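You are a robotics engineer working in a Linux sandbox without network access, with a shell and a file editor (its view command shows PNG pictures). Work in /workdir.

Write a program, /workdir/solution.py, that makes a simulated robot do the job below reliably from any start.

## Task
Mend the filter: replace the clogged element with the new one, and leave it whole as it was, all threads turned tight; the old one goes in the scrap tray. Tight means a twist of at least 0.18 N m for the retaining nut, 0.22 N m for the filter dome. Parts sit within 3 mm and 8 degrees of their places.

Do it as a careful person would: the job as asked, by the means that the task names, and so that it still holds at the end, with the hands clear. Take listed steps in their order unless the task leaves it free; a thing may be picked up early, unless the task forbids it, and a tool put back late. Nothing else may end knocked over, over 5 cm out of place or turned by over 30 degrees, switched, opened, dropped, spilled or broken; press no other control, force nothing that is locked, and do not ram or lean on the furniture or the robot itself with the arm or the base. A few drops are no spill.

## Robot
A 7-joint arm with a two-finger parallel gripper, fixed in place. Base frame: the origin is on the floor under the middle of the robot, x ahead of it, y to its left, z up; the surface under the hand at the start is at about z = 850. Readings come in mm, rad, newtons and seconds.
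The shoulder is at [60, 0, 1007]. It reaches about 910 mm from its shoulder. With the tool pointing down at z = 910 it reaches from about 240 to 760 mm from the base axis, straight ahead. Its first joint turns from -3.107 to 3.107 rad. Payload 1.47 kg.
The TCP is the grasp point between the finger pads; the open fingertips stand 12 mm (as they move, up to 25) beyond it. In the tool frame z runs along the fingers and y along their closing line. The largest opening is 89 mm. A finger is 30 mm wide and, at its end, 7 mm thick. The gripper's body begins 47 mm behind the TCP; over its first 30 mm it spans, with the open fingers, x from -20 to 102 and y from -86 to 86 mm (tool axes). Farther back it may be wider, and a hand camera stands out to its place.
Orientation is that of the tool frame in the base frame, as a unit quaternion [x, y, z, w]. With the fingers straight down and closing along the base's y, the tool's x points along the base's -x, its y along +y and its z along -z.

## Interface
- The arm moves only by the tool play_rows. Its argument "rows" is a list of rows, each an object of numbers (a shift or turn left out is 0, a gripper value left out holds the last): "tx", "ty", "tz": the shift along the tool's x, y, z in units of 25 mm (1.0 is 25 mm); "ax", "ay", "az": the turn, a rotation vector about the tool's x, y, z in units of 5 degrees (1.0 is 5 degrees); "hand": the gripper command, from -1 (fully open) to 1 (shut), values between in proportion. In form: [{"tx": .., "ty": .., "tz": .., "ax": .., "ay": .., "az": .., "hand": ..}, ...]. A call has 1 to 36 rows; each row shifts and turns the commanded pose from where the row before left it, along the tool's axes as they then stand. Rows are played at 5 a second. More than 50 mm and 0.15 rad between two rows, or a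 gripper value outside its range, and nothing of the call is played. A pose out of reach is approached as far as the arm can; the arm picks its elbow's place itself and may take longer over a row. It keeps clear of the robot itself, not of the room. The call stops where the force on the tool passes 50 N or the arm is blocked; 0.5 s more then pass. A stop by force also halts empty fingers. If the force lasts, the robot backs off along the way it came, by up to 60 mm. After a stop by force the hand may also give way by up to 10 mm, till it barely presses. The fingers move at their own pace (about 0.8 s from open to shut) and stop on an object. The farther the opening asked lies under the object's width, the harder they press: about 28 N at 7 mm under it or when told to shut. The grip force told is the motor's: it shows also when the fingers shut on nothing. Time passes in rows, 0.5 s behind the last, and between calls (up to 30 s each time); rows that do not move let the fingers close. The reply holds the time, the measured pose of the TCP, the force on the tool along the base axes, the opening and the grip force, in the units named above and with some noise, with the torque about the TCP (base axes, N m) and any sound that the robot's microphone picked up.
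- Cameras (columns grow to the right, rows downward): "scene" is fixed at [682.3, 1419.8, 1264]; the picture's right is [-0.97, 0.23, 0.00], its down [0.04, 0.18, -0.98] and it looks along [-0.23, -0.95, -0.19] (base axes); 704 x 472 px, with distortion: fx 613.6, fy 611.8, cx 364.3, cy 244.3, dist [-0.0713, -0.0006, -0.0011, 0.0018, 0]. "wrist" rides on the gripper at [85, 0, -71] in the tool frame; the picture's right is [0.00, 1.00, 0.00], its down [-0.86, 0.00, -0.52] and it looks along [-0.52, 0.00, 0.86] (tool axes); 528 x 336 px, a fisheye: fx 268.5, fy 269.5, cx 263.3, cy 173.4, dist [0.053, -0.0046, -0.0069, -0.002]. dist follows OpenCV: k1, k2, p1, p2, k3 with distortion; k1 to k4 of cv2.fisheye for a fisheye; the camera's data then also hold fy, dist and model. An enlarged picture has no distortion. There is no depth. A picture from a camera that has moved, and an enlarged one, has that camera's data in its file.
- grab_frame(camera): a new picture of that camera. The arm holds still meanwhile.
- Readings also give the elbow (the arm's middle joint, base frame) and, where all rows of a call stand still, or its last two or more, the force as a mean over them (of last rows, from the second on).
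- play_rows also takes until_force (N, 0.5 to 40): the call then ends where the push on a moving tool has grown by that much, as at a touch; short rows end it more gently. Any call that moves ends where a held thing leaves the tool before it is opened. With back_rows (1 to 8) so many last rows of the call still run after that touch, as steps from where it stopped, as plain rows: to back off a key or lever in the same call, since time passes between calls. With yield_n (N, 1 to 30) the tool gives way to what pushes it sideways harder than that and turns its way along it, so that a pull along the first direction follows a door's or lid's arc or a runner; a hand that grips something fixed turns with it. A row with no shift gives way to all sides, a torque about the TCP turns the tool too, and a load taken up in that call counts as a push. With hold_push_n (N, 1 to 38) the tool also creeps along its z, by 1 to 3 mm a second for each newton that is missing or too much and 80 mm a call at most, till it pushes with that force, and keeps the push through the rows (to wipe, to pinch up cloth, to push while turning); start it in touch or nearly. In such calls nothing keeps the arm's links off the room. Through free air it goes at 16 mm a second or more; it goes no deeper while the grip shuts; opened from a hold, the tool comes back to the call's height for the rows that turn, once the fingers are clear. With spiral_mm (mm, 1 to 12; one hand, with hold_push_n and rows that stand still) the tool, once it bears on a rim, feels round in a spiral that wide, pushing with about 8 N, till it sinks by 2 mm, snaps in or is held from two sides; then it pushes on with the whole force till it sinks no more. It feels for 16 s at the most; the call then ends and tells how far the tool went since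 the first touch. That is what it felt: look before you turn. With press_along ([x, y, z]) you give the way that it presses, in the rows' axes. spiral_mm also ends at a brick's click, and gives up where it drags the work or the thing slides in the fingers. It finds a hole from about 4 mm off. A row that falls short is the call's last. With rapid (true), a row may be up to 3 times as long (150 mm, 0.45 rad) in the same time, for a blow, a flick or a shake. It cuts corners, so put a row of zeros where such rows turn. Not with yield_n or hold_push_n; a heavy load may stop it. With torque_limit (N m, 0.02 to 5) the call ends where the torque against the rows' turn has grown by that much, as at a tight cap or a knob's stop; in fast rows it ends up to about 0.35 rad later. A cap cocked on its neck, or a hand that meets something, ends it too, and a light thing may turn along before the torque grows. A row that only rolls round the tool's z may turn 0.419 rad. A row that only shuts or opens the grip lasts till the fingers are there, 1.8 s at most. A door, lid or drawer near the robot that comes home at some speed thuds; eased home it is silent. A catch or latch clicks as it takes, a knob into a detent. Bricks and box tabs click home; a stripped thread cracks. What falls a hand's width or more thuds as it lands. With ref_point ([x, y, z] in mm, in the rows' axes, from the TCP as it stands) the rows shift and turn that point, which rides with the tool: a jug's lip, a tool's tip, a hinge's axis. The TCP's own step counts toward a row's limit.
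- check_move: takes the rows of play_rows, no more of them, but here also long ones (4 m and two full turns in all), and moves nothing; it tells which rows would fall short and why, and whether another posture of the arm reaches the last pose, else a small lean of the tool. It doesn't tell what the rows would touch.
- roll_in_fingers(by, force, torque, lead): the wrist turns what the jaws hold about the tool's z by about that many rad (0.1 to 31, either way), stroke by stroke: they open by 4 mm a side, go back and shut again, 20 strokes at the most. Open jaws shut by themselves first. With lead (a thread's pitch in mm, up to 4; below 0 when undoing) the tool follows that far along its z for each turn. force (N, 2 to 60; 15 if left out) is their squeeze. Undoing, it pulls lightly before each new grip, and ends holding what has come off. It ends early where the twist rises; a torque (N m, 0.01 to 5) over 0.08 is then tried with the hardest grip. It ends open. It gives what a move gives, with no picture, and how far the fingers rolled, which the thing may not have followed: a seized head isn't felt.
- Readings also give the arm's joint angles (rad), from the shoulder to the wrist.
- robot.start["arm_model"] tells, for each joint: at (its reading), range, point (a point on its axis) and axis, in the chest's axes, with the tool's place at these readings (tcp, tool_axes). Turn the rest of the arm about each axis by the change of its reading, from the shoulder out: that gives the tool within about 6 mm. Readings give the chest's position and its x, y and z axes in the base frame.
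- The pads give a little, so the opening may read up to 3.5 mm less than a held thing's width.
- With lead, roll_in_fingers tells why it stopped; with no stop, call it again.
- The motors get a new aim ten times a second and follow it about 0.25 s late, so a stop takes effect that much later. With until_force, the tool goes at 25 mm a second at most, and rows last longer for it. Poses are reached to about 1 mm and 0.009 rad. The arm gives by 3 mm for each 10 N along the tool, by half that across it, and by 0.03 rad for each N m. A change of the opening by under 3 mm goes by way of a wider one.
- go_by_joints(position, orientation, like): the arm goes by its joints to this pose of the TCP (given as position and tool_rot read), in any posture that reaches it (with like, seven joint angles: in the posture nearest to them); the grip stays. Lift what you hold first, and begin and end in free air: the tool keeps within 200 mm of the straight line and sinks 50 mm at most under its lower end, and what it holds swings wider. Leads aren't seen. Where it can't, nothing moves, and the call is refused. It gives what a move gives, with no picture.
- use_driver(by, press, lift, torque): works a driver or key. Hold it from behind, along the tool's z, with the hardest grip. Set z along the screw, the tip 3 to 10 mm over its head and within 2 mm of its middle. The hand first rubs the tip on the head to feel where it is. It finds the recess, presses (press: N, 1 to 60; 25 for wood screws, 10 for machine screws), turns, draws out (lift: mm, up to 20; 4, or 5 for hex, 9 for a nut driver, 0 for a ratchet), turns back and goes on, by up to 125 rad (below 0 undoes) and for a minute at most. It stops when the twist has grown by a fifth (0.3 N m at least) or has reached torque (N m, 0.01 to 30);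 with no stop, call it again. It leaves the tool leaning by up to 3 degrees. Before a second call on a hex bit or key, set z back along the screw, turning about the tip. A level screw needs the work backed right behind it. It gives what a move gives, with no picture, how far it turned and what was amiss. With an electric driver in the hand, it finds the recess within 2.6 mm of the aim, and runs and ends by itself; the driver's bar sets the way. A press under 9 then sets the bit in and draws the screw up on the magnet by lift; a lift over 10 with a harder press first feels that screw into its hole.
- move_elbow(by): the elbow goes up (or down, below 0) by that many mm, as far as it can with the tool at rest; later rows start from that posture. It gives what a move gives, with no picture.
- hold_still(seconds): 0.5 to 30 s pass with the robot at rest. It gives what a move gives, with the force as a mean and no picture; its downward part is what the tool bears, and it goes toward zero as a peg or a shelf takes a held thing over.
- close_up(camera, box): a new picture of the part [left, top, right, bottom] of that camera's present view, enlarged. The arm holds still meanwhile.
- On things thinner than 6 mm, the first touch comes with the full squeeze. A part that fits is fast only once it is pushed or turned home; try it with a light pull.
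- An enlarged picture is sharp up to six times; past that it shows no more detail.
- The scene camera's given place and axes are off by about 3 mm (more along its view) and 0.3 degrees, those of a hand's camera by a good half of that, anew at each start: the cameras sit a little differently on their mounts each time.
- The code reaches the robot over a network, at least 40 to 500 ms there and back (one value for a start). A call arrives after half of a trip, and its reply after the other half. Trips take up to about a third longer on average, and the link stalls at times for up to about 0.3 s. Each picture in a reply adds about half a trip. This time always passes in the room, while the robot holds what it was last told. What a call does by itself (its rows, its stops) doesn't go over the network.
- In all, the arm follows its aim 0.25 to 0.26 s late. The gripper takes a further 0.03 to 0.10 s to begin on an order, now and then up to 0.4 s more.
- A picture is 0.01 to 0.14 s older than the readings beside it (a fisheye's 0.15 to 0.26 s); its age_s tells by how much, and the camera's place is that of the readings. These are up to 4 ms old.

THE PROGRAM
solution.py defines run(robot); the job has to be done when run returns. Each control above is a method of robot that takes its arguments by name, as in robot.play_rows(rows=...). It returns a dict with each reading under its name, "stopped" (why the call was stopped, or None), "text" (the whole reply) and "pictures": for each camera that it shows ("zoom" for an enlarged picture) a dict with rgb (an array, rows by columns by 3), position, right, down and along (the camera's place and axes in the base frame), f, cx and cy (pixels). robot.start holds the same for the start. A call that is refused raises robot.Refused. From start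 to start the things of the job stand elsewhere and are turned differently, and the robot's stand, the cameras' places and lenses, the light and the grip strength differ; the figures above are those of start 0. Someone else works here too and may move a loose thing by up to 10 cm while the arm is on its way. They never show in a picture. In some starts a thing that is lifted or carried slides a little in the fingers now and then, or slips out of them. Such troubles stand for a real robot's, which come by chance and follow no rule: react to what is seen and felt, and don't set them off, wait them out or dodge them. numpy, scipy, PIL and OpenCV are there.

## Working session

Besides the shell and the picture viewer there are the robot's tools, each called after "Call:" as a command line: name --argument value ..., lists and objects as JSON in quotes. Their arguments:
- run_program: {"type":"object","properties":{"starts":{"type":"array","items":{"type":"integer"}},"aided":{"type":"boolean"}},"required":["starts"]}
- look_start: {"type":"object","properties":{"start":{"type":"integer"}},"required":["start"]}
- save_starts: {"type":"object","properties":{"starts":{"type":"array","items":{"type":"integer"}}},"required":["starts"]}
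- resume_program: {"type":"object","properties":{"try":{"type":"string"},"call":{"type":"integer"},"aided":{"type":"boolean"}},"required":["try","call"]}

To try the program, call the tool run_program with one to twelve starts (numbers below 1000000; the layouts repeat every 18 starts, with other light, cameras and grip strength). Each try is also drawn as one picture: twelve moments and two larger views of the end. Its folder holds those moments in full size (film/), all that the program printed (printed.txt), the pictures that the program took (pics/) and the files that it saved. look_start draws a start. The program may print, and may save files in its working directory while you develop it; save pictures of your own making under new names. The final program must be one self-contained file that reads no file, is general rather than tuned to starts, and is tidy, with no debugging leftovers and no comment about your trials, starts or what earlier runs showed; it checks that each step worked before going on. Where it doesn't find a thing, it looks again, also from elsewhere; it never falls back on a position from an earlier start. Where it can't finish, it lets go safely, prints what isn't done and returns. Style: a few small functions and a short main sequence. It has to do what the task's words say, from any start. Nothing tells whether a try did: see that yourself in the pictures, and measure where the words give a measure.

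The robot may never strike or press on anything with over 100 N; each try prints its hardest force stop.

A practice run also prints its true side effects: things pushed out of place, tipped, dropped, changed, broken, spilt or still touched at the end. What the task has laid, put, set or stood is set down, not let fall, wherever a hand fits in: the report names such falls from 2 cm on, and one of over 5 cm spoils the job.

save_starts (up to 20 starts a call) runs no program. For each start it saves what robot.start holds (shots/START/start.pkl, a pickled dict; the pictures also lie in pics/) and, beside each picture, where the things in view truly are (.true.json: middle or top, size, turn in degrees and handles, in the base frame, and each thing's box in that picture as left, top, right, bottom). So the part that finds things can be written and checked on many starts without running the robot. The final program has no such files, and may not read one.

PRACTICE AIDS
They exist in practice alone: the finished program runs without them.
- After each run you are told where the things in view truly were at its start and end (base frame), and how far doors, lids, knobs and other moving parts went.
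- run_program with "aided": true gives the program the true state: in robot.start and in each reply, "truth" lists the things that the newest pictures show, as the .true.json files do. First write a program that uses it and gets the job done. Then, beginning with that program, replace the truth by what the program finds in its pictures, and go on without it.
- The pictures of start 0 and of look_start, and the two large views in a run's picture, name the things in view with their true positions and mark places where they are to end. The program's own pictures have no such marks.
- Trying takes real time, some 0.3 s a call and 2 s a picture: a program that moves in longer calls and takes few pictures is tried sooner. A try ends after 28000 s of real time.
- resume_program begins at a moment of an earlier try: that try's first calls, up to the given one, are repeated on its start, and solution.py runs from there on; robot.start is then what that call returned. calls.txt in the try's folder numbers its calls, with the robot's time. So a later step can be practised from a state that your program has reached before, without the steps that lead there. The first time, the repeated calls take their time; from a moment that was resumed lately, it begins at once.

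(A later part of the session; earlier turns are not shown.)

```bash
cd /workdir; ls; ls src dev; cat src/build.sh; cat src/a_head.py; cat src/c_arm.py
```

```text
dev
m_s0.png
m_s1.png
m_w0.png
m_w1.png
pics
runs
shots
solution.py
src
start0
dev:
an1.py
base.py
cam.py
e1.py
e2.py
e3.py
ex.py
f1.py
fs.py
g1.py
g2.py
kin.py
lib.py
m1.py
mast.py
mast2.py
o.png
p2.py
p3.py
pipe1.py
pipe2.py
pipe3.py
pipe4.py
post0.py
post1.py
r1.py
ref.py
rep.py
scene2.txt
sm.sh
solution_033_dbg.py
sv.py
sv2.py
t54.py
t54b.py
t54c.py
t_post.py
t_route.py
tall.py

src:
a_head.py
b_see.py
build.sh
c_arm.py
d_move.py
dbg.py
e_job.py
ed.py
x_init.py
#!/bin/sh
cd /workdir/src
cat a_head.py b_see.py c_arm.py d_move.py e_job.py "$@" > ../solution.py
python -c "import ast;ast.parse(open('/workdir/solution.py').read())" && wc -l ../solution.py
"""Mend the vacuum filter: dome off, nut off, element swapped, nut and dome on again and tight.

Lengths are in mm, angles in rad, twists in N m, places in the robot's base frame.
"""
from collections import namedtuple
from contextlib import suppress

import cv2
import numpy as np
from scipy.optimize import least_squares
from scipy.signal import fftconvolve
from scipy.sparse.csgraph import dijkstra
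from scipy.spatial.transform import Rotation

BENCH = 850.0
TRAY_RIM = 28.0
STUD_TOP = BENCH + 94
CARRY = BENCH + 112         # a held part's foot passes over the filter at this height
HIGH = BENCH + 305          # the hand passes over the leaflet at this height
PAD = 16.0                  # the pads' working point lies this far beyond the TCP
WRIST = 2.2                 # a stroke begins with the last joint this far from its middle
STROKE = 2 * WRIST
UP = np.array([0.0, 0.0, 1.0])
random = np.random.default_rng(0)

# seat: height of the foot when fitted; hold: height of the pads over the foot;
# rings: circular edges as (radius, height over the foot); twist: what it is tightened to
Part = namedtuple("Part", "name width height seat hold rings pitch twist")
DOME = Part("filter dome", 54, 76, BENCH + 34, 40, ((27, 16), (23.6, 15), (26.5, 73)), 2.0, 0.38)
NUT = Part("retaining nut", 30, 15, BENCH + 86, 10, ((14.6, 15), (3.4, 15)), 1.0, 0.29)
OLD = Part("clogged element", 32, 40, BENCH + 46, 18, ((16, 40), (7.4, 40)), 0.0, 0.0)
NEW = OLD._replace(name="new element")

# an obstacle, as an upright cylinder
Pillar = namedtuple("Pillar", "x y radius top bottom", defaults=(3000, 0))


class Failed(Exception):
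    """The job cannot go on."""


class Dropped(Exception):
    """The part is not, or no longer, in the fingers."""


def point(xy, z):
    return np.array([xy[0], xy[1], z], float)


def distance(a, b):
    return np.linalg.norm(np.asarray(a)[..., :2] - np.asarray(b)[..., :2], axis=-1)


def grid(centre, reach, step):
    offsets = np.arange(-round(reach / step), round(reach / step) + 1) * step
    return np.dstack(np.meshgrid(centre[0] + offsets, centre[1] + offsets, indexing="ij"))


def peak(xy, score):
    best = np.unravel_index(score.argmax(), score.shape)
    return xy[best], score[best]


def ramp(value, full):
    return np.nan_to_num(np.clip(value / full, 0, 1))


def gap_to(cells):
    """How far each cell of a 2.5 mm grid is from the nearest of the given ones."""
    return cv2.distanceTransform((~cells).astype(np.uint8), cv2.DIST_L2, 3) * 2.5


def attitude(yaw, lean=0.0):
    """Fingers down, the camera's side toward yaw, the fingertips swung toward that side by lean."""
    return Rotation.from_euler("ZXY", np.stack(np.broadcast_arrays(yaw, np.pi, lean), -1))


# ---------------------------------------------------------------- the arm's shape

class Body:
    """Kinematics from the robot's own model, and spheres that cover forearm and hand."""

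    # (joint, along its axis, radius) and (x, y, z in the tool frame, radius)
    LINKS = np.array([(3, 0, 55), (3, -45, 55), (5, -35, 48)] + [(4, -s, 46) for s in range(0, 301, 30)])
    HAND = np.array([(0, 0, -200, 48), (0, 0, -150, 48), (0, 0, -100, 46), (-48, 0, -90, 28), (50, 0, -95, 18),
                     (85, 0, -71, 28), (0, 38, -62, 28), (0, -38, -62, 28), (0, 45, -35, 22), (0, -45, -35, 22),
                     (0, 22, 2, 18), (0, -22, 2, 18)])
    # the robot's mast and its head, and the unseen room behind it
    STAND = [Pillar(-100, 172, 30), Pillar(-90, 177, 105, 1600, 1480), Pillar(-3000, 0, 2680)]

    def __init__(self, start):
        model, chest = start["arm_model"], np.array(start["chest position"])
        self.at = np.array(model["at"])
        self.limits = np.array(model["range"]).T * 0.98
        self.pivots = np.array(model["point"] + [model["tcp"]]) + chest
        self.axes = np.array(model["axis"]) / np.linalg.norm(model["axis"], axis=1, keepdims=True)
        self.tool = np.array(model["tool_axes"]).T
        self.shoulder = self.pivots[0]

    def forward(self, q):
        """For postures (..., 7): the joints' points followed by the TCP, their axes, the tool's frame."""
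        turns = Rotation.from_rotvec(((q - self.at)[..., None] * self.axes).reshape(-1, 3)).as_matrix()
        turns = turns.reshape(q.shape + (3, 3))
        frame = np.broadcast_to(np.eye(3), q.shape[:-1] + (3, 3))
        points, axes = [np.broadcast_to(self.shoulder, q.shape[:-1] + (3,))], []
        for i in range(7):
            frame = frame @ turns[..., i, :, :]
            axes.append(frame @ self.axes[i])
            points.append(points[-1] + frame @ (self.pivots[i + 1] - self.pivots[i]))
        return np.stack(points, -2), np.stack(axes, -2), frame @ self.tool

    def swivel(self, points):
        """How far the elbow is swung to the left of the upright plane through shoulder and wrist."""
        out = points[..., 5, :] - self.shoulder
        left = np.cross(UP, out)
        above = np.cross(out, left) / np.linalg.norm(out, axis=-1, keepdims=True)
        elbow = points[..., 3, :] - self.shoulder
        return np.arctan2((elbow * left).sum(-1), (elbow * above).sum(-1))

    def bearing(self, place):
        return np.arctan2(place[..., 1] - self.shoulder[1], place[..., 0] - self.shoulder[0])

    def inverse(self, places, frames, swivels, q=None):
        """Postures for n tool poses and elbow swivels, and which of them are well within reach."""
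        if q is None:
            roll = self.bearing(places) - np.arctan2(frames[:, 1, 0], frames[:, 0, 0])
            q = np.stack(np.broadcast_arrays(self.bearing(places) + swivels, 0.5, -1.5 * swivels, 1.3, 0, 1.2,
                                             (roll + np.pi) % (2 * np.pi) - np.pi), -1)
        for _ in range(16):
            points, _, tool = self.forward(q[:, None] + 1e-5 * np.eye(8, 7, -1))
            miss = np.concatenate([(points[..., 7, :] - places[:, None]) / 300,
                                   (tool - frames[:, None]).reshape(len(q), 8, 9),
                                   (self.swivel(points) - swivels[:, None])[..., None]], -1)
            slope = (miss[:, 1:] - miss[:, :1]) / 1e-5
            step = np.linalg.solve(slope @ slope.swapaxes(1, 2) + 1e-4 * np.eye(7), slope @ miss[:, 0, :, None])[..., 0]
            q = np.clip(q - step / np.maximum(1, np.abs(step).max(1, keepdims=True) / 0.5), *self.limits)
        return q, (np.abs(miss[:, 0]).max(1) < 1e-3) & (q[:, 3] < 2.85)

    def rooms(self, q, obstacles):
        """Gaps between each sphere and the nearest of some pillars."""
        points, axes, tool = self.forward(q)
        joint = self.LINKS[:, 0]
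        centres = np.concatenate([points[..., joint, :] + axes[..., joint, :] * self.LINKS[:, 1:2],
                                  points[..., 7:, :] + self.HAND[:, :3] @ tool.swapaxes(-1, -2)], -2)[..., None, :]
        obstacles = np.reshape(obstacles, (-1, 5))
        aside = distance(centres, obstacles) - obstacles[:, 2]
        above = np.maximum(centres[..., 2] - obstacles[:, 3], obstacles[:, 4] - centres[..., 2])
        gaps = np.where((aside > 0) & (above > 0), np.hypot(aside, above), np.maximum(aside, above))
        return gaps.min(-1, initial=500) - np.r_[self.LINKS[:, 2], self.HAND[:, 3]]

    def ease(self, q, obstacles):
        """Postures that lead straight away from the obstacles until there is room."""
        path = [q]
        while self.rooms(path[-1], obstacles).min() < 20 and len(path) < 40:
            crowding = np.exp(-self.rooms(path[-1] + 1e-3 * np.eye(8, 7, -1), obstacles) / 8).sum(1)
            slope = crowding[1:] - crowding[0]
            path.append(np.clip(path[-1] - 0.015 * slope / np.linalg.norm(slope), *self.limits))
        return path[:0:-8][::-1]

    def legs(self, starts, stops, ends, groups, wanted):
        """For straight moves in joint space on the way between two ends: the room to spare, and the most lean.

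        Each group of obstacles is to get the wanted room, or what it has at the ends; the TCP is not to sink.
        """
        q = np.linspace(starts, stops, int(np.abs(stops - starts).max() / 0.12) + 8)
        points, _, tool = self.forward(q)
        spare = np.min([self.rooms(q, group).min((0, -1)) - min(self.rooms(ends, group).min() - 3, wanted)
                        for group in [*groups, self.STAND]], 0)
        sinks = points[..., 7, 2].min(0) < self.forward(ends)[0][:, 7, 2].min() - 9
        return np.where(sinks, -1, spare), np.arccos(-tool[..., 2, 2].max(0) * 0.999)

    def stations(self, q, toward, count):
        """Random postures of the same kind as q, high above the bench, between q and a bearing."""
        start = self.bearing(self.forward(q)[0][7])
        bearing = start + random.random(count) * (toward - start) + random.normal(0, 0.45, count)
        out = np.stack([np.cos(bearing), np.sin(bearing), 0 * bearing], -1) * random.triangular(160, 180, 480, (count, 1))
        places = point(self.shoulder, HIGH) + out + random.triangular(5, 15, 120, (count, 1)) * UP
        frames = attitude(bearing + random.uniform(-2.8, 2.8, count)).as_matrix()
        seeds = q + np.outer(bearing - start, np.eye(7)[0])
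        postures, reached = self.inverse(places, frames, random.normal(0, 0.3, count), seeds)
        return postures[reached]

    def direct(self, q0, q1, groups):
        """Postures that lead the TCP straight from q0 to q1, or None."""
        for count in 2, 3, 5:
            path = np.linspace(q0, q1, count)
            points, _, tool = self.forward(path)
            path, reached = self.inverse(np.linspace(*points[[0, -1], 7], count), tool, self.swivel(points), path)
            if reached[1:-1].all() and self.legs(path[:-1], path[1:], path[[0, -1]], groups, 30)[0].min() > 0:
                return list(path[1:])

    def detour(self, q0, q1, post):
        """Postures high above the bench that lead from q0 round the post to q1, or None."""
        ends = np.array([q0, q1])
        near, far = self.bearing(self.forward(ends)[0][:, 7])
        tucked = np.array([near + 0.3 * np.sign(near - far), -0.4, 0, 1.8, 0, 1.8, 0])
        nodes = np.vstack([np.linspace(q0, q1, 40) + random.normal(0, 0.2, (40, 7)),
                           np.linspace(q0, tucked, 100) + random.normal(0, 0.3, (100, 7)),
                           self.stations(q0, far, 60), self.stations(tucked, far, 60), self.stations(q1, near, 60)])
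        nodes = np.clip(nodes, *(0.9 * self.limits))
        heights = self.forward(nodes)[0][:, 7, 2]
        nodes = np.vstack([ends, nodes[(heights > HIGH) & (heights < HIGH + 200) & (self.rooms(nodes, post + self.STAND).min(1) > 15)]])
        length = np.linalg.norm(nodes[:, None] - nodes, axis=-1)
        linked = (length.argsort().argsort() < 12) | (random.random(length.shape) < 0.04)
        linked[:2] = True
        i, j = np.nonzero(np.triu(linked | linked.T, 1))
        spare, lean = self.legs(nodes[i], nodes[j], ends, [post], 15)
        costs = np.zeros_like(length)
        costs[i, j] = (spare > 0) * (0.3 + length[i, j] + lean ** 5 + np.clip(20 - spare, 0, None) / 10)
        _, after = dijkstra(costs, directed=False, indices=1, return_predecessors=True)
        path = [0]
        while after[path[-1]] >= 0:
            path.append(after[path[-1]])
        return list(nodes[path[1:]]) or None
```

```bash
cd /workdir; cat src/d_move.py; cat src/e_job.py
```

```text
# ---------------------------------------------------------------- moving

class Arm:
    """The robot, with what it holds, and the post and other tall things that it has to keep off."""

    def __init__(self, robot):
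        self.robot, self.reply, self.body = robot, robot.start, Body(robot.start)
        self.post, self.tall = [], []
        self.hand = -1.0
        self.held = None
        self.mount = np.zeros(6)        # error of the hand camera's place and aim, in the tool frame
        self.first = self.position, self.rotation, View(robot.start["pictures"]["wrist"])

    @property
    def position(self):
        return np.array(self.reply["position"])

    @property
    def rotation(self):
        return Rotation.from_quat(self.reply["tool_rot"])

    @property
    def posture(self):
        return np.array(self.reply["joint angles"])

    @property
    def pads(self):
        return self.position + self.rotation.apply(PAD * UP)

    def look(self, at=None, radius=40):
        """A view from the hand camera: all of it, or enlarged around a point."""
        if at is None:
            picture = self.robot.grab_frame(camera="wrist")["pictures"]["wrist"]
        else:
            position, rotation, view = self.first
            at = position + (rotation * self.rotation.inv()).apply(at - self.position)
            half = min(int(radius * view.picture["f"] / np.linalg.norm(at - view.eye)), 160)
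            u, v = np.clip(view.pixels(at), half, np.array(view.tones.shape[1::-1]) - half).astype(int).tolist()
            picture = self.robot.close_up(camera="wrist", box=[u - half, v - half, u + half, v + half])["pictures"]["zoom"]
        return View(picture, self.rotation.apply(self.mount.reshape(2, 3)).ravel())

    def heed(self, reply):
        """Take in a reply; tell whether a touch or a twist ended the call."""
        self.reply, why = reply, reply["stopped"] or ""
        if self.held and ("left the tool" in why or reply["opening"] < self.held.width - 8):
            part, self.held = self.held, None
            raise Dropped(f"the {part.name} slipped out")
        if "blocked" in why:
            raise Failed(why)
        return bool(why)

    def play(self, rows, **options):
        return self.heed(self.robot.play_rows(rows=[dict(row, hand=self.hand) for row in rows], **options))

    def glide(self, pads, rotation=None, step=15.0, **options):
        """Move the pads' working point in a straight line."""
        start, rotation = self.rotation, self.rotation if rotation is None else rotation
        shift = pads - rotation.apply(PAD * UP) - self.position
        turn = (start.inv() * rotation).as_rotvec()
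        count = int(np.clip(np.ceil(max(np.linalg.norm(shift) / step, np.linalg.norm(turn) / 0.1)), 1, 35))
        rows = [np.r_[(start * Rotation.from_rotvec(turn * i / count)).inv().apply(shift) / 25, np.degrees(turn) / 5]
                for i in range(count)]
        names = "tx", "ty", "tz", "ax", "ay", "az"
        return self.play([dict(zip(names, (row / count).tolist())) for row in rows] + [{}], **options)

    def settle(self, pads, rotation, within=0.7):
        """Work off what the last move left, in free air."""
        for _ in range(4):
            miss = (self.pads - pads) * [1, 1, 0.35]
            if np.linalg.norm(miss) < within and (self.rotation * rotation.inv()).magnitude() < 0.01:
                return
            self.glide(pads, rotation)

    def feel(self, pads, rotation, step=2.0, force=4):
        """Go gently toward a place; tell whether something is in the way."""
        for _ in range(6):
            before = self.position
            if not self.glide(pads, rotation, step, until_force=force):
                return False
            if np.linalg.norm(self.position - before) < 1.0:
                break
        return True

    def rise(self, z):
        """Go straight up, unless the wrist is bent backward and has no room to."""
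        if self.pads[2] < z - 3 and self.posture[5] > 0:
            self.glide(point(self.pads, z))

    def roll(self, angle, push=0.0, step=0.4, **options):
        """Turn about the tool's axis, clockwise from above, after a push along it."""
        angle = np.clip(angle, *(0.95 * self.body.limits[:, 6] - self.posture[6]))
        count = int(abs(angle) / step) + 1
        rows = [{"tz": push / 25}] * bool(push) + [{"az": float(np.degrees(angle) / 5 / count)}] * count
        return self.play(rows + [{}], **options)

    def weigh(self, lift=0.0):
        """The mean upward force on the tool, after raising it by so much."""
        self.play([{"tz": -lift / 25}] + [{}] * 4)
        return self.reply.get("mean force", self.reply["force"])[2]

    def grope(self):
        """Feel round in a spiral, pressing straight down, till the held part sinks into place."""
        self.play([{}] * 3, hold_push_n=8, spiral_mm=4, press_along=self.rotation.inv().apply(-UP).tolist())

    def open(self, width):
        self.held, self.hand = None, float(np.clip(1 - 2 * width / 89, -1, 1))
        for _ in range(3):
            self.play([{}])
            if abs(self.reply["opening"] - width) < 4:
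                return

    def grip(self, part):
        self.hand = 1.0
        self.play([{}])
        if abs(self.reply["opening"] - part.width) > 5:
            raise Dropped(f"the fingers missed the {part.name}")
        self.held = part

    def jump(self, q, hop=1.2):
        """Go straight to a posture, by the joints."""
        hops = int(np.abs(q - self.posture)[:6].max() / hop) + 1
        for step in np.linspace(self.posture, q, hops + 1)[1:]:
            points, _, tool = self.body.forward(step)
            if self.heed(self.robot.go_by_joints(position=points[7].tolist(), like=step.tolist(),
                                                 orientation=Rotation.from_matrix(tool).as_quat().tolist())):
                raise Failed(self.reply["stopped"])

    def go(self, q):
        """Go to a posture, round the post where need be."""
        for attempt in range(24):
            try:
                for step in self.body.ease(self.posture, self.post + self.body.STAND):
                    self.jump(step)
                route = None if attempt % 2 else self.body.direct(self.posture, q, [self.post, self.tall])
                if not route:
                    self.rise(HIGH)
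                    route = self.body.detour(self.posture, q, self.post)
                for step in route or []:
                    self.jump(step, 1.2 / (1 + attempt % 3))
                if route:
                    return
            except self.robot.Refused:
                pass
        raise Failed("there is no clear way past the post")

    def ways(self, places, leans=(0.0,), turns=np.linspace(-2.75, 2.75, 15), things=(), swing=0.0):
        """Attitudes, each with its first posture, that bring the pads to all the places; the roomiest first.

        The elbow swings aside while the tool rolls: room is kept for so much swing at the last place.
        """
        places, found = np.atleast_2d(places), []
        turn, swivel = (a.ravel() for a in np.meshgrid(turns, [0, -0.35, 0.35, -0.7, 0.7, -1.1, 1.1]))
        for lean in leans:
            rotations = attitude(self.body.bearing(places[0]) + turn, lean)
            solved = [self.body.inverse(place - rotations.apply(PAD * UP), rotations.as_matrix(), swivel + swung)
                      for place, swung in [(place, 0) for place in places] + [(places[-1], swing)] * bool(swing)]
            q, reached = np.array([s[0] for s in solved]), np.all([s[1] for s in solved], 0)
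            to_post = self.body.rooms(q, self.post).min((0, 2))
            to_things = self.body.rooms(q[-1], things).min(1)
            merit = (3 * np.minimum(to_things, 15) + np.minimum(to_post, 35) + 0.5 * np.minimum(to_post, 100)
                     - 80 * abs(lean) - 15 * np.abs(swivel) - 3 * np.abs(q[0] - self.posture).sum(1))
            found += [(merit[i], turn[i], rotations[i], q[0, i]) for i in np.flatnonzero(reached & (to_post > 10))]
            if any(way[0] > 70 for way in found):
                break
        best = []
        for way in sorted(found, key=lambda way: -way[0]):
            if all(abs(way[1] - other[1]) > 0.7 for other in best):
                best.append(way)
        if not best:
            raise Failed(f"no posture reaches {places[-1].round()}")
        return [way[2:] for way in best]


# ---------------------------------------------------------------- finding things

def find_post(arm, scene):
    """Place the post from two sides or more; where it is not ahead of the camera, look behind."""
    xy = grid(arm.position, 570, 3.0)
    weights = (1 + cv2.dilate(post_score(scene, xy, 3.0), np.ones((3, 3)))) * (distance(xy, arm.position) > 65)
    votes = post_score(arm.first[2], xy, 3.0)
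    spot, sureness = peak(xy, votes * weights)
    if sureness < 0.7:
        arm.glide(arm.pads - arm.rotation.apply([60, 0, 0]), until_force=6)
        turns = -np.sign(arm.posture[6]) * np.array([1.8, 1.4])
    elif distance(spot, arm.position) > 100:
        turns = [-0.9 * np.sign(arm.rotation.inv().apply(point(spot - arm.position[:2], 0))[1])]
    else:
        turns = []
    for turn in turns:
        arm.jump(np.clip(arm.posture + turn * np.eye(7)[6], *arm.body.limits))
        votes += post_score(arm.look(), xy, 3.0) * (distance(xy, arm.position) > 65)
    spot, sureness = peak(xy, votes * weights)
    arm.post = [Pillar(*spot, 30)] if sureness > 0.6 else []


def find_filter(arm, scene):
    """The filter's rough place: from the start's pictures, confirmed by its nut from high above."""
    xy, shoulder = grid((400, 0), 700, 4.0), arm.body.shoulder[:2]
    votes = sum(np.sqrt(cv2.dilate(filter_score(view, xy), np.ones((5, 5)))) for view in (scene, arm.first[2]))
    votes *= (distance(xy, shoulder) > 250) & (distance(xy, shoulder) < 720)
    for step in arm.body.ease(arm.posture, arm.post + arm.body.STAND):
        arm.jump(step)
    arm.rise(HIGH)
    for attempt in range(6):
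        foot = point(peak(xy, votes)[0], NUT.seat)
        perch = shoulder + (foot[:2] - shoulder) * min(0.9, 540 / distance(foot, shoulder))
        ways = arm.ways(point(perch, HIGH), turns=[-2.2, -1.4, 1.4, 2.2])
        arm.go(ways[attempt % len(ways)][1])
        spot, fit = fit_rings(arm.look(foot + NUT.height * UP, 75), NUT, foot, 48, 0.3)
        if fit > 0.35:
            return spot
        votes += np.sqrt(cv2.dilate(filter_score(arm.look(), xy), np.ones((3, 3))))
        votes *= 1 - 0.5 * (distance(xy, foot) < 45)
    raise Failed("the filter is not to be seen")


def calibrate(arm, axis):
    """Sight the nut from several sides and heights: this gives both its axis and the camera's error."""
    top, sights = NUT.seat + NUT.height, []
    for z, turn in (top + 110, 2.1), (top + 110, 0), (top + 110, -2.1), (top + 35, -2.6), (top + 35, -0.9), \
            (top + 35, 0.9), (top + 35, 2.6):
        arm.go(arm.ways(point(axis, z), turns=[turn])[0][1])
        view = arm.look(point(axis, top), 30 if sights else 45)
        seen, fit = fit_rings(view, NUT, point(axis, NUT.seat), 7 if sights else 20)
        if fit > 0.25:
            axis = axis if sights else seen
            sights.append((arm.rotation, view.eye, point(seen, top) - view.eye))

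    def misses(guess):
        out = [guess[2:5] / 15, guess[5:] / 0.03]
        for rotation, eye, ray in sights:
            eye, ray = eye + rotation.apply(guess[2:5]), ray + np.cross(rotation.apply(guess[5:]), ray)
            out.append((eye + ray * (top - eye[2]) / ray[2])[:2] - guess[:2])
        return np.concatenate(out)

    result = least_squares(misses, np.r_[axis, np.zeros(6)], loss="cauchy", f_scale=0.4, x_scale="jac")
    if (np.linalg.norm(result.fun[6:].reshape(-1, 2), axis=1) < 0.7).sum() < 4:
        raise Failed("the filter's axis cannot be made out")
    arm.mount = result.x[2:]
    return result.x[:2]


class Bench:
    """Where the filter, the tray and the loose parts are, and where the bench is bare."""

    def __init__(self, arm):
        self.arm = arm
        self.places = {NEW: None}
        self.axis = self.xy = self.tray = self.bare = self.covered = None

    def explore(self):
        arm = self.arm
        scene = View(arm.robot.start["pictures"]["scene"])
        arm.open(0)
        find_post(arm, scene)
        rough = find_filter(arm, scene)
        arm.open(89)
        self.axis = calibrate(arm, rough)
        self.xy = grid(self.axis, 380, 2.5)
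        self.survey(again=False)

    def survey(self, again=True):
        """Look all round from over the filter; when looking again, from other sides and heights."""
        arm, views = self.arm, []
        arm.rise(CARRY + 25)
        shift, height = (random.uniform(-0.55, 0.55), random.uniform(190, 270)) if again else (0, 210)
        for turn in np.sign(arm.posture[6] + 1e-6) * np.array([-2.2, -0.75, 0.75, 2.2]):
            arm.go(arm.ways(point(self.axis, BENCH + height), turns=[turn + shift])[0][1])
            views.append(arm.look())
        self.bare = np.any([bare_bench(view, self.xy, self.axis) for view in views], 0)
        self.tray = fit_tray(views, self.axis, 380)
        on_bench = ramp(cv2.blur(self.bare.astype(np.float32), (41, 41)), 0.5) * (distance(self.xy, self.axis) > 48)
        for part in self.places:
            votes = sum(part_score(view, part, self.axis, 380) for view in views)
            spot, sureness = peak(self.xy, votes * on_bench)
            self.places[part] = spot if sureness > 0.45 else None
        depth = gap_to(self.bare)
        self.covered = (depth > 22) & (depth < 130) & (distance(self.xy, self.axis) > 80)
        if self.tray is not None:
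            self.covered &= distance(self.xy, self.tray) > 75
        cells = self.covered & (np.indices(depth.shape) % 6 == 0).all(0)
        arm.tall = [Pillar(*spot, 8, BENCH + min(2.6 * d, 240)) for spot, d in zip(self.xy[cells], depth[cells])]

    def things(self, other_than=None):
        """Pillars over all that stands on the bench."""
        things = [Pillar(*self.axis, 45, BENCH + 40), Pillar(*self.axis, 20, BENCH + 102)] + self.arm.tall
        if self.tray is not None:
            things.append(Pillar(*self.tray, 68, BENCH + TRAY_RIM))
        return things + [Pillar(*spot, part.width / 2, BENCH + part.height) for part, spot in self.places.items()
                         if spot is not None and part is not other_than]

    def free_spot(self, taken):
        """A bare place near the filter, away from other things and easy to reach."""
        shoulder = self.arm.body.shoulder[:2]
        reach = distance(self.xy, shoulder)
        wants = [(gap_to(~self.bare), 60, 12), (gap_to(self.covered), 140, 25), (reach, 380, 30), (-reach, -620, 30)]
        wants += [(distance(self.xy, spot), 110, 20) for spot in [*self.places.values(), *taken] if spot is not None]
        for post in self.arm.post:
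            bearing = self.arm.body.bearing
            aside = (bearing(self.xy) - bearing(np.array(post))) * np.sign(bearing(self.axis) - bearing(np.array(post)))
            wants.append((aside * distance(post, shoulder), 140, 18))
        cost = sum((np.clip(wanted - gap, 0, None) / tolerance) ** 2 for gap, wanted, tolerance in wants)
        return peak(self.xy, -cost - distance(self.xy, self.axis) / 60)[0]


# ---------------------------------------------------------------- handling

class Job:
    def __init__(self, arm):
        self.arm, self.bench = arm, Bench(arm)
        self.lean = self.hold = 0.0         # of the present grip: the tool's lean, the pads' height over the foot
        self.strokes = {}

    def hover(self, foot, **options):
        """Carry the held part to over a place; returns the tool's attitude there."""
        self.arm.rise(CARRY + self.hold)
        rotation, q = self.arm.ways([point(foot, CARRY + self.hold), foot + self.hold * UP], [self.lean], **options)[0]
        self.arm.go(q)
        return rotation

    def let_go(self, part):
        self.arm.open(part.width + 16)
        self.arm.glide(self.arm.pads + (part.height - self.hold + 15) * UP, step=8)
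        self.arm.rise(CARRY + 25)

    def set_down(self, part, foot, rotation):
        """Lower the held part till it stands, and let go; False where it does not come to rest at that height."""
        arm, pads = self.arm, foot + self.hold * UP
        if not arm.feel(pads + 15 * UP, rotation, step=5):
            if arm.feel(pads - 8 * UP, rotation):
                self.let_go(part)
                return True
        return False

    def park(self, part):
        """Stand the held part on a free spot."""
        bench, taken = self.bench, []
        for _ in range(4):
            bench.places[part] = None
            spot = bench.free_spot(taken)
            rotation = self.hover(point(spot, BENCH), things=bench.things())
            if is_free(self.arm.look(), spot) and self.set_down(part, point(spot, BENCH), rotation):
                bench.places[part] = spot
                return
            taken.append(spot)
        raise Failed(f"there is no place for the {part.name}")

    def scrap(self, part):
        """Stand the held part in the tray."""
        arm, bench = self.arm, self.bench
        for _ in range(6):
            if bench.tray is None:
                bench.survey()
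                continue
            aim = bench.tray
            rotation = self.hover(point(aim, BENCH + 4), things=arm.tall)
            spot = bench.tray = fit_tray([arm.look()], aim, 200)
            if spot is not None and distance(spot, aim) < 20 and self.set_down(part, point(spot, BENCH + 4), rotation):
                bench.tray = fit_tray([arm.look()], spot, 200)
                if bench.tray is None or distance(bench.tray, spot) > 35:
                    raise Dropped(f"the tray is no longer under the {part.name}")
                bench.places.pop(part, None)
                return
        raise Failed("the scrap tray cannot be made out")

    def fetch(self, part):
        """Find the part on the bench and lift it; False where it is not on the bench."""
        arm, bench = self.arm, self.bench
        for attempt in range(4):
            if attempt or bench.places.get(part) is None:
                bench.places[part] = None
                bench.survey()
                if bench.places[part] is None:
                    return False
            foot = point(bench.places[part], BENCH)
            arm.open(part.width + 24)
            for rotation, q in arm.ways([point(foot, CARRY + part.hold + 3), foot + part.hold * UP], (0, 0.25, 0.4, 0.6),
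                                        things=bench.things(part))[:2]:
                arm.go(q)
                if self.pick(part, foot, rotation):
                    return True
                arm.rise(CARRY + 25)
        raise Failed(f"the {part.name} cannot be picked up")

    def sight(self, part, foot, reach):
        """Where the part's foot is, near the place expected; None where it is not seen there."""
        view = self.arm.look(foot + part.height / 2 * UP, 0.8 * part.width + 2 * reach)
        xy, fit = fit_rings(view, part, foot, reach)
        if fit > 0.28 and (foot[2] > BENCH or has_colour(view, part, xy[None, None])):
            return point(xy, foot[2])

    def pick(self, part, foot, rotation):
        """Look, go down to just over the part, look again and grip it."""
        arm = self.arm
        self.lean = float(np.arcsin(rotation.apply([1, 0, 0])[2]))
        self.hold = max(part.hold, 10 + 15 * abs(np.sin(self.lean)))
        for reach, height in (14, part.height + 14), (6, self.hold):
            foot = self.sight(part, foot, reach)
            if foot is None or arm.feel(foot + height * UP, rotation, step=4):
                return False
            arm.settle(foot + height * UP, rotation, 0.9)
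        arm.grip(part)
        self.offset = arm.rotation.inv().apply(foot - arm.pads) * [1, 0, 1]
        return True

    def reach_around(self, part, **options):
        """Put the open fingers around a part on the filter."""
        arm, pads = self.arm, point(self.bench.axis, part.seat + part.hold)
        self.lean, self.hold = 0.0, part.hold
        arm.rise(CARRY + 25)
        arm.open(part.width + 16)
        rotation, q = arm.ways([point(pads, CARRY + 25), pads], **options)[0]
        arm.go(q)
        if arm.feel(pads, rotation, step=4):
            raise Failed(f"something is in the way of the {part.name}")
        arm.settle(pads, rotation)

    def regrip(self, part, raised, wrist):
        """Let go, roll the last joint back to an angle, and grip the part where it stands over its seat."""
        arm = self.arm
        arm.open(part.width + 12)
        arm.roll(wrist - arm.posture[6])
        upright = attitude(np.arctan2(*arm.rotation.apply([1, 0, 0])[1::-1]))
        arm.settle(point(self.bench.axis, part.seat + part.hold + raised), upright, 0.9)
        arm.grip(part)

    def unscrew(self, part):
        """Undo the part stroke by stroke till a light pull lifts it."""
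        arm, lead = self.arm, part.pitch * STROKE / (2 * np.pi)
        self.reach_around(part, turns=[-WRIST], swing=-0.5)
        free = arm.weigh()
        arm.grip(part)
        for stroke in range(1, 16):
            if arm.roll(-STROKE, push=-lead - 0.5, torque_limit=1.5):
                raise Failed(f"the {part.name} does not turn")
            if arm.weigh(lift=2.0) > free - 2.5 and not arm.feel(arm.pads + 8 * UP, arm.rotation):
                self.strokes.setdefault(part, stroke)
                return
            self.regrip(part, lead * stroke, WRIST)
        raise Failed(f"the {part.name} does not come off")

    def take_off(self, part):
        if part.pitch:
            self.unscrew(part)
        else:
            self.reach_around(part, turns=[0.0])
            self.arm.grip(part)
        if self.arm.feel(point(self.arm.pads, CARRY + self.hold), self.arm.rotation, step=4, force=12):
            raise Failed(f"the {part.name} sticks")

    def put_on(self, part):
        """Lower the held part till it is seated or its thread holds it; False where it has slid or catches."""
        arm = self.arm
        if part.pitch and abs(self.lean) > 0.1:
            return False
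        rotation = self.hover(point(self.bench.axis, part.seat), **({"turns": [WRIST], "swing": 0.5} if part.pitch else {}))
        expected = arm.pads + arm.rotation.apply(self.offset)
        seen = self.sight(part, expected, 7)
        if seen is None or distance(seen, expected) > 3:
            return False
        seated = point(self.bench.axis, part.seat) - rotation.apply(self.offset) - (seen - expected) / 2
        above = seated + (18 if part is DOME else STUD_TOP + 6 - part.seat) * UP
        entered = seated[2] + (9 if part.pitch else 4.5)
        for attempt in range(3):
            if not arm.feel(above, rotation, step=4):
                arm.settle(above, rotation)
            free = arm.weigh()
            arm.feel(seated - 4 * UP, rotation)
            if attempt or arm.pads[2] > entered:
                arm.grope()
            if arm.pads[2] < entered and not part.pitch:
                return True
            if arm.pads[2] < entered:
                arm.roll(np.pi / 2, push=1.5, step=0.25, torque_limit=0.2)
                if arm.weigh(lift=4.5) < free - 3:
                    return True
            if arm.feel(point(arm.pads, above[2]), arm.rotation, force=8):
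                return True
        return False

    def tighten(self, part):
        """Turn on in small steps till the wrist bears the part's twist."""
        borne = [0, 0]
        for _ in range(18):
            self.arm.roll(0.035)
            borne.append(self.arm.reply["wrist_torque"][2])
            if np.mean(borne[-3:]) > part.twist:
                return True
        return False

    def screw_on(self, part):
        arm, lead = self.arm, part.pitch * STROKE / (2 * np.pi)
        self.hold = part.hold
        for stroke in range(self.strokes[part] + 5):
            self.regrip(part, max(5.5 - lead * stroke, 0), -WRIST)
            if arm.roll(STROKE, push=lead + 0.7, step=0.25, torque_limit=0.2) and self.tighten(part):
                return
        raise Failed(f"the {part.name} does not come tight")

    def sits(self, part):
        """Whether the part is seen on its seat."""
        foot = point(self.bench.axis, part.seat)
        for _, q in self.arm.ways(point(foot, CARRY + 35))[:3]:
            self.arm.go(q)
            seen = self.sight(part, foot, 7)
            if seen is not None and distance(seen, foot) < 2:
                return True
        return False

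    def remove(self, part, put_away):
        on_filter = True
        for _ in range(5):
            try:
                if on_filter or not self.fetch(part):
                    self.take_off(part)
                return put_away(part)
            except Dropped as trouble:
                print(trouble)
                self.arm.open(part.width + 24)
                on_filter = False
        raise Failed(f"the {part.name} keeps slipping out")

    def install(self, part):
        for _ in range(7):
            try:
                if not self.fetch(part):
                    if not part.pitch and self.sits(part):
                        return
                    self.take_off(part)
                elif self.put_on(part):
                    if part.pitch:
                        self.screw_on(part)
                    self.let_go(part)
                    self.bench.places.pop(part)
                    if self.sits(part):
                        return
                    self.take_off(part)
                self.park(part)
            except Dropped as trouble:
                print(trouble)
                self.arm.open(part.width + 24)
                self.bench.places[part] = None
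        raise Failed(f"the {part.name} does not go on")

    def withdraw(self):
        """Set down whatever is still held, and take the hand clear."""
        arm, troubles = self.arm, (Failed, Dropped, self.arm.robot.Refused)
        with suppress(*troubles):
            if arm.held and arm.pads[2] > CARRY:
                self.park(arm.held)
        with suppress(*troubles):
            if arm.held and distance(arm.pads, self.bench.axis) > 10:
                arm.feel(point(arm.pads, BENCH), arm.rotation, step=5)
        with suppress(*troubles):
            if arm.held:
                self.let_go(arm.held)
            arm.rise(BENCH + 210)


def run(robot):
    job = Job(Arm(robot))
    steps = [("find the filter and its parts", job.bench.explore),
             ("take the dome off", lambda: job.remove(DOME, job.park)),
             ("take the nut off", lambda: job.remove(NUT, job.park)),
             ("put the clogged element in the tray", lambda: job.remove(OLD, job.scrap)),
             ("fit the new element", lambda: job.install(NEW)),
             ("screw the nut on", lambda: job.install(NUT)),
             ("screw the dome on", lambda: job.install(DOME))]
    try:
        while steps:
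            steps[0][1]()
            steps.pop(0)
        print("The filter is mended.")
    except (Failed, robot.Refused) as trouble:
        print(f"Stopped: {trouble}. Not done: {'; '.join(name for name, _ in steps)}.")
    job.withdraw()
```

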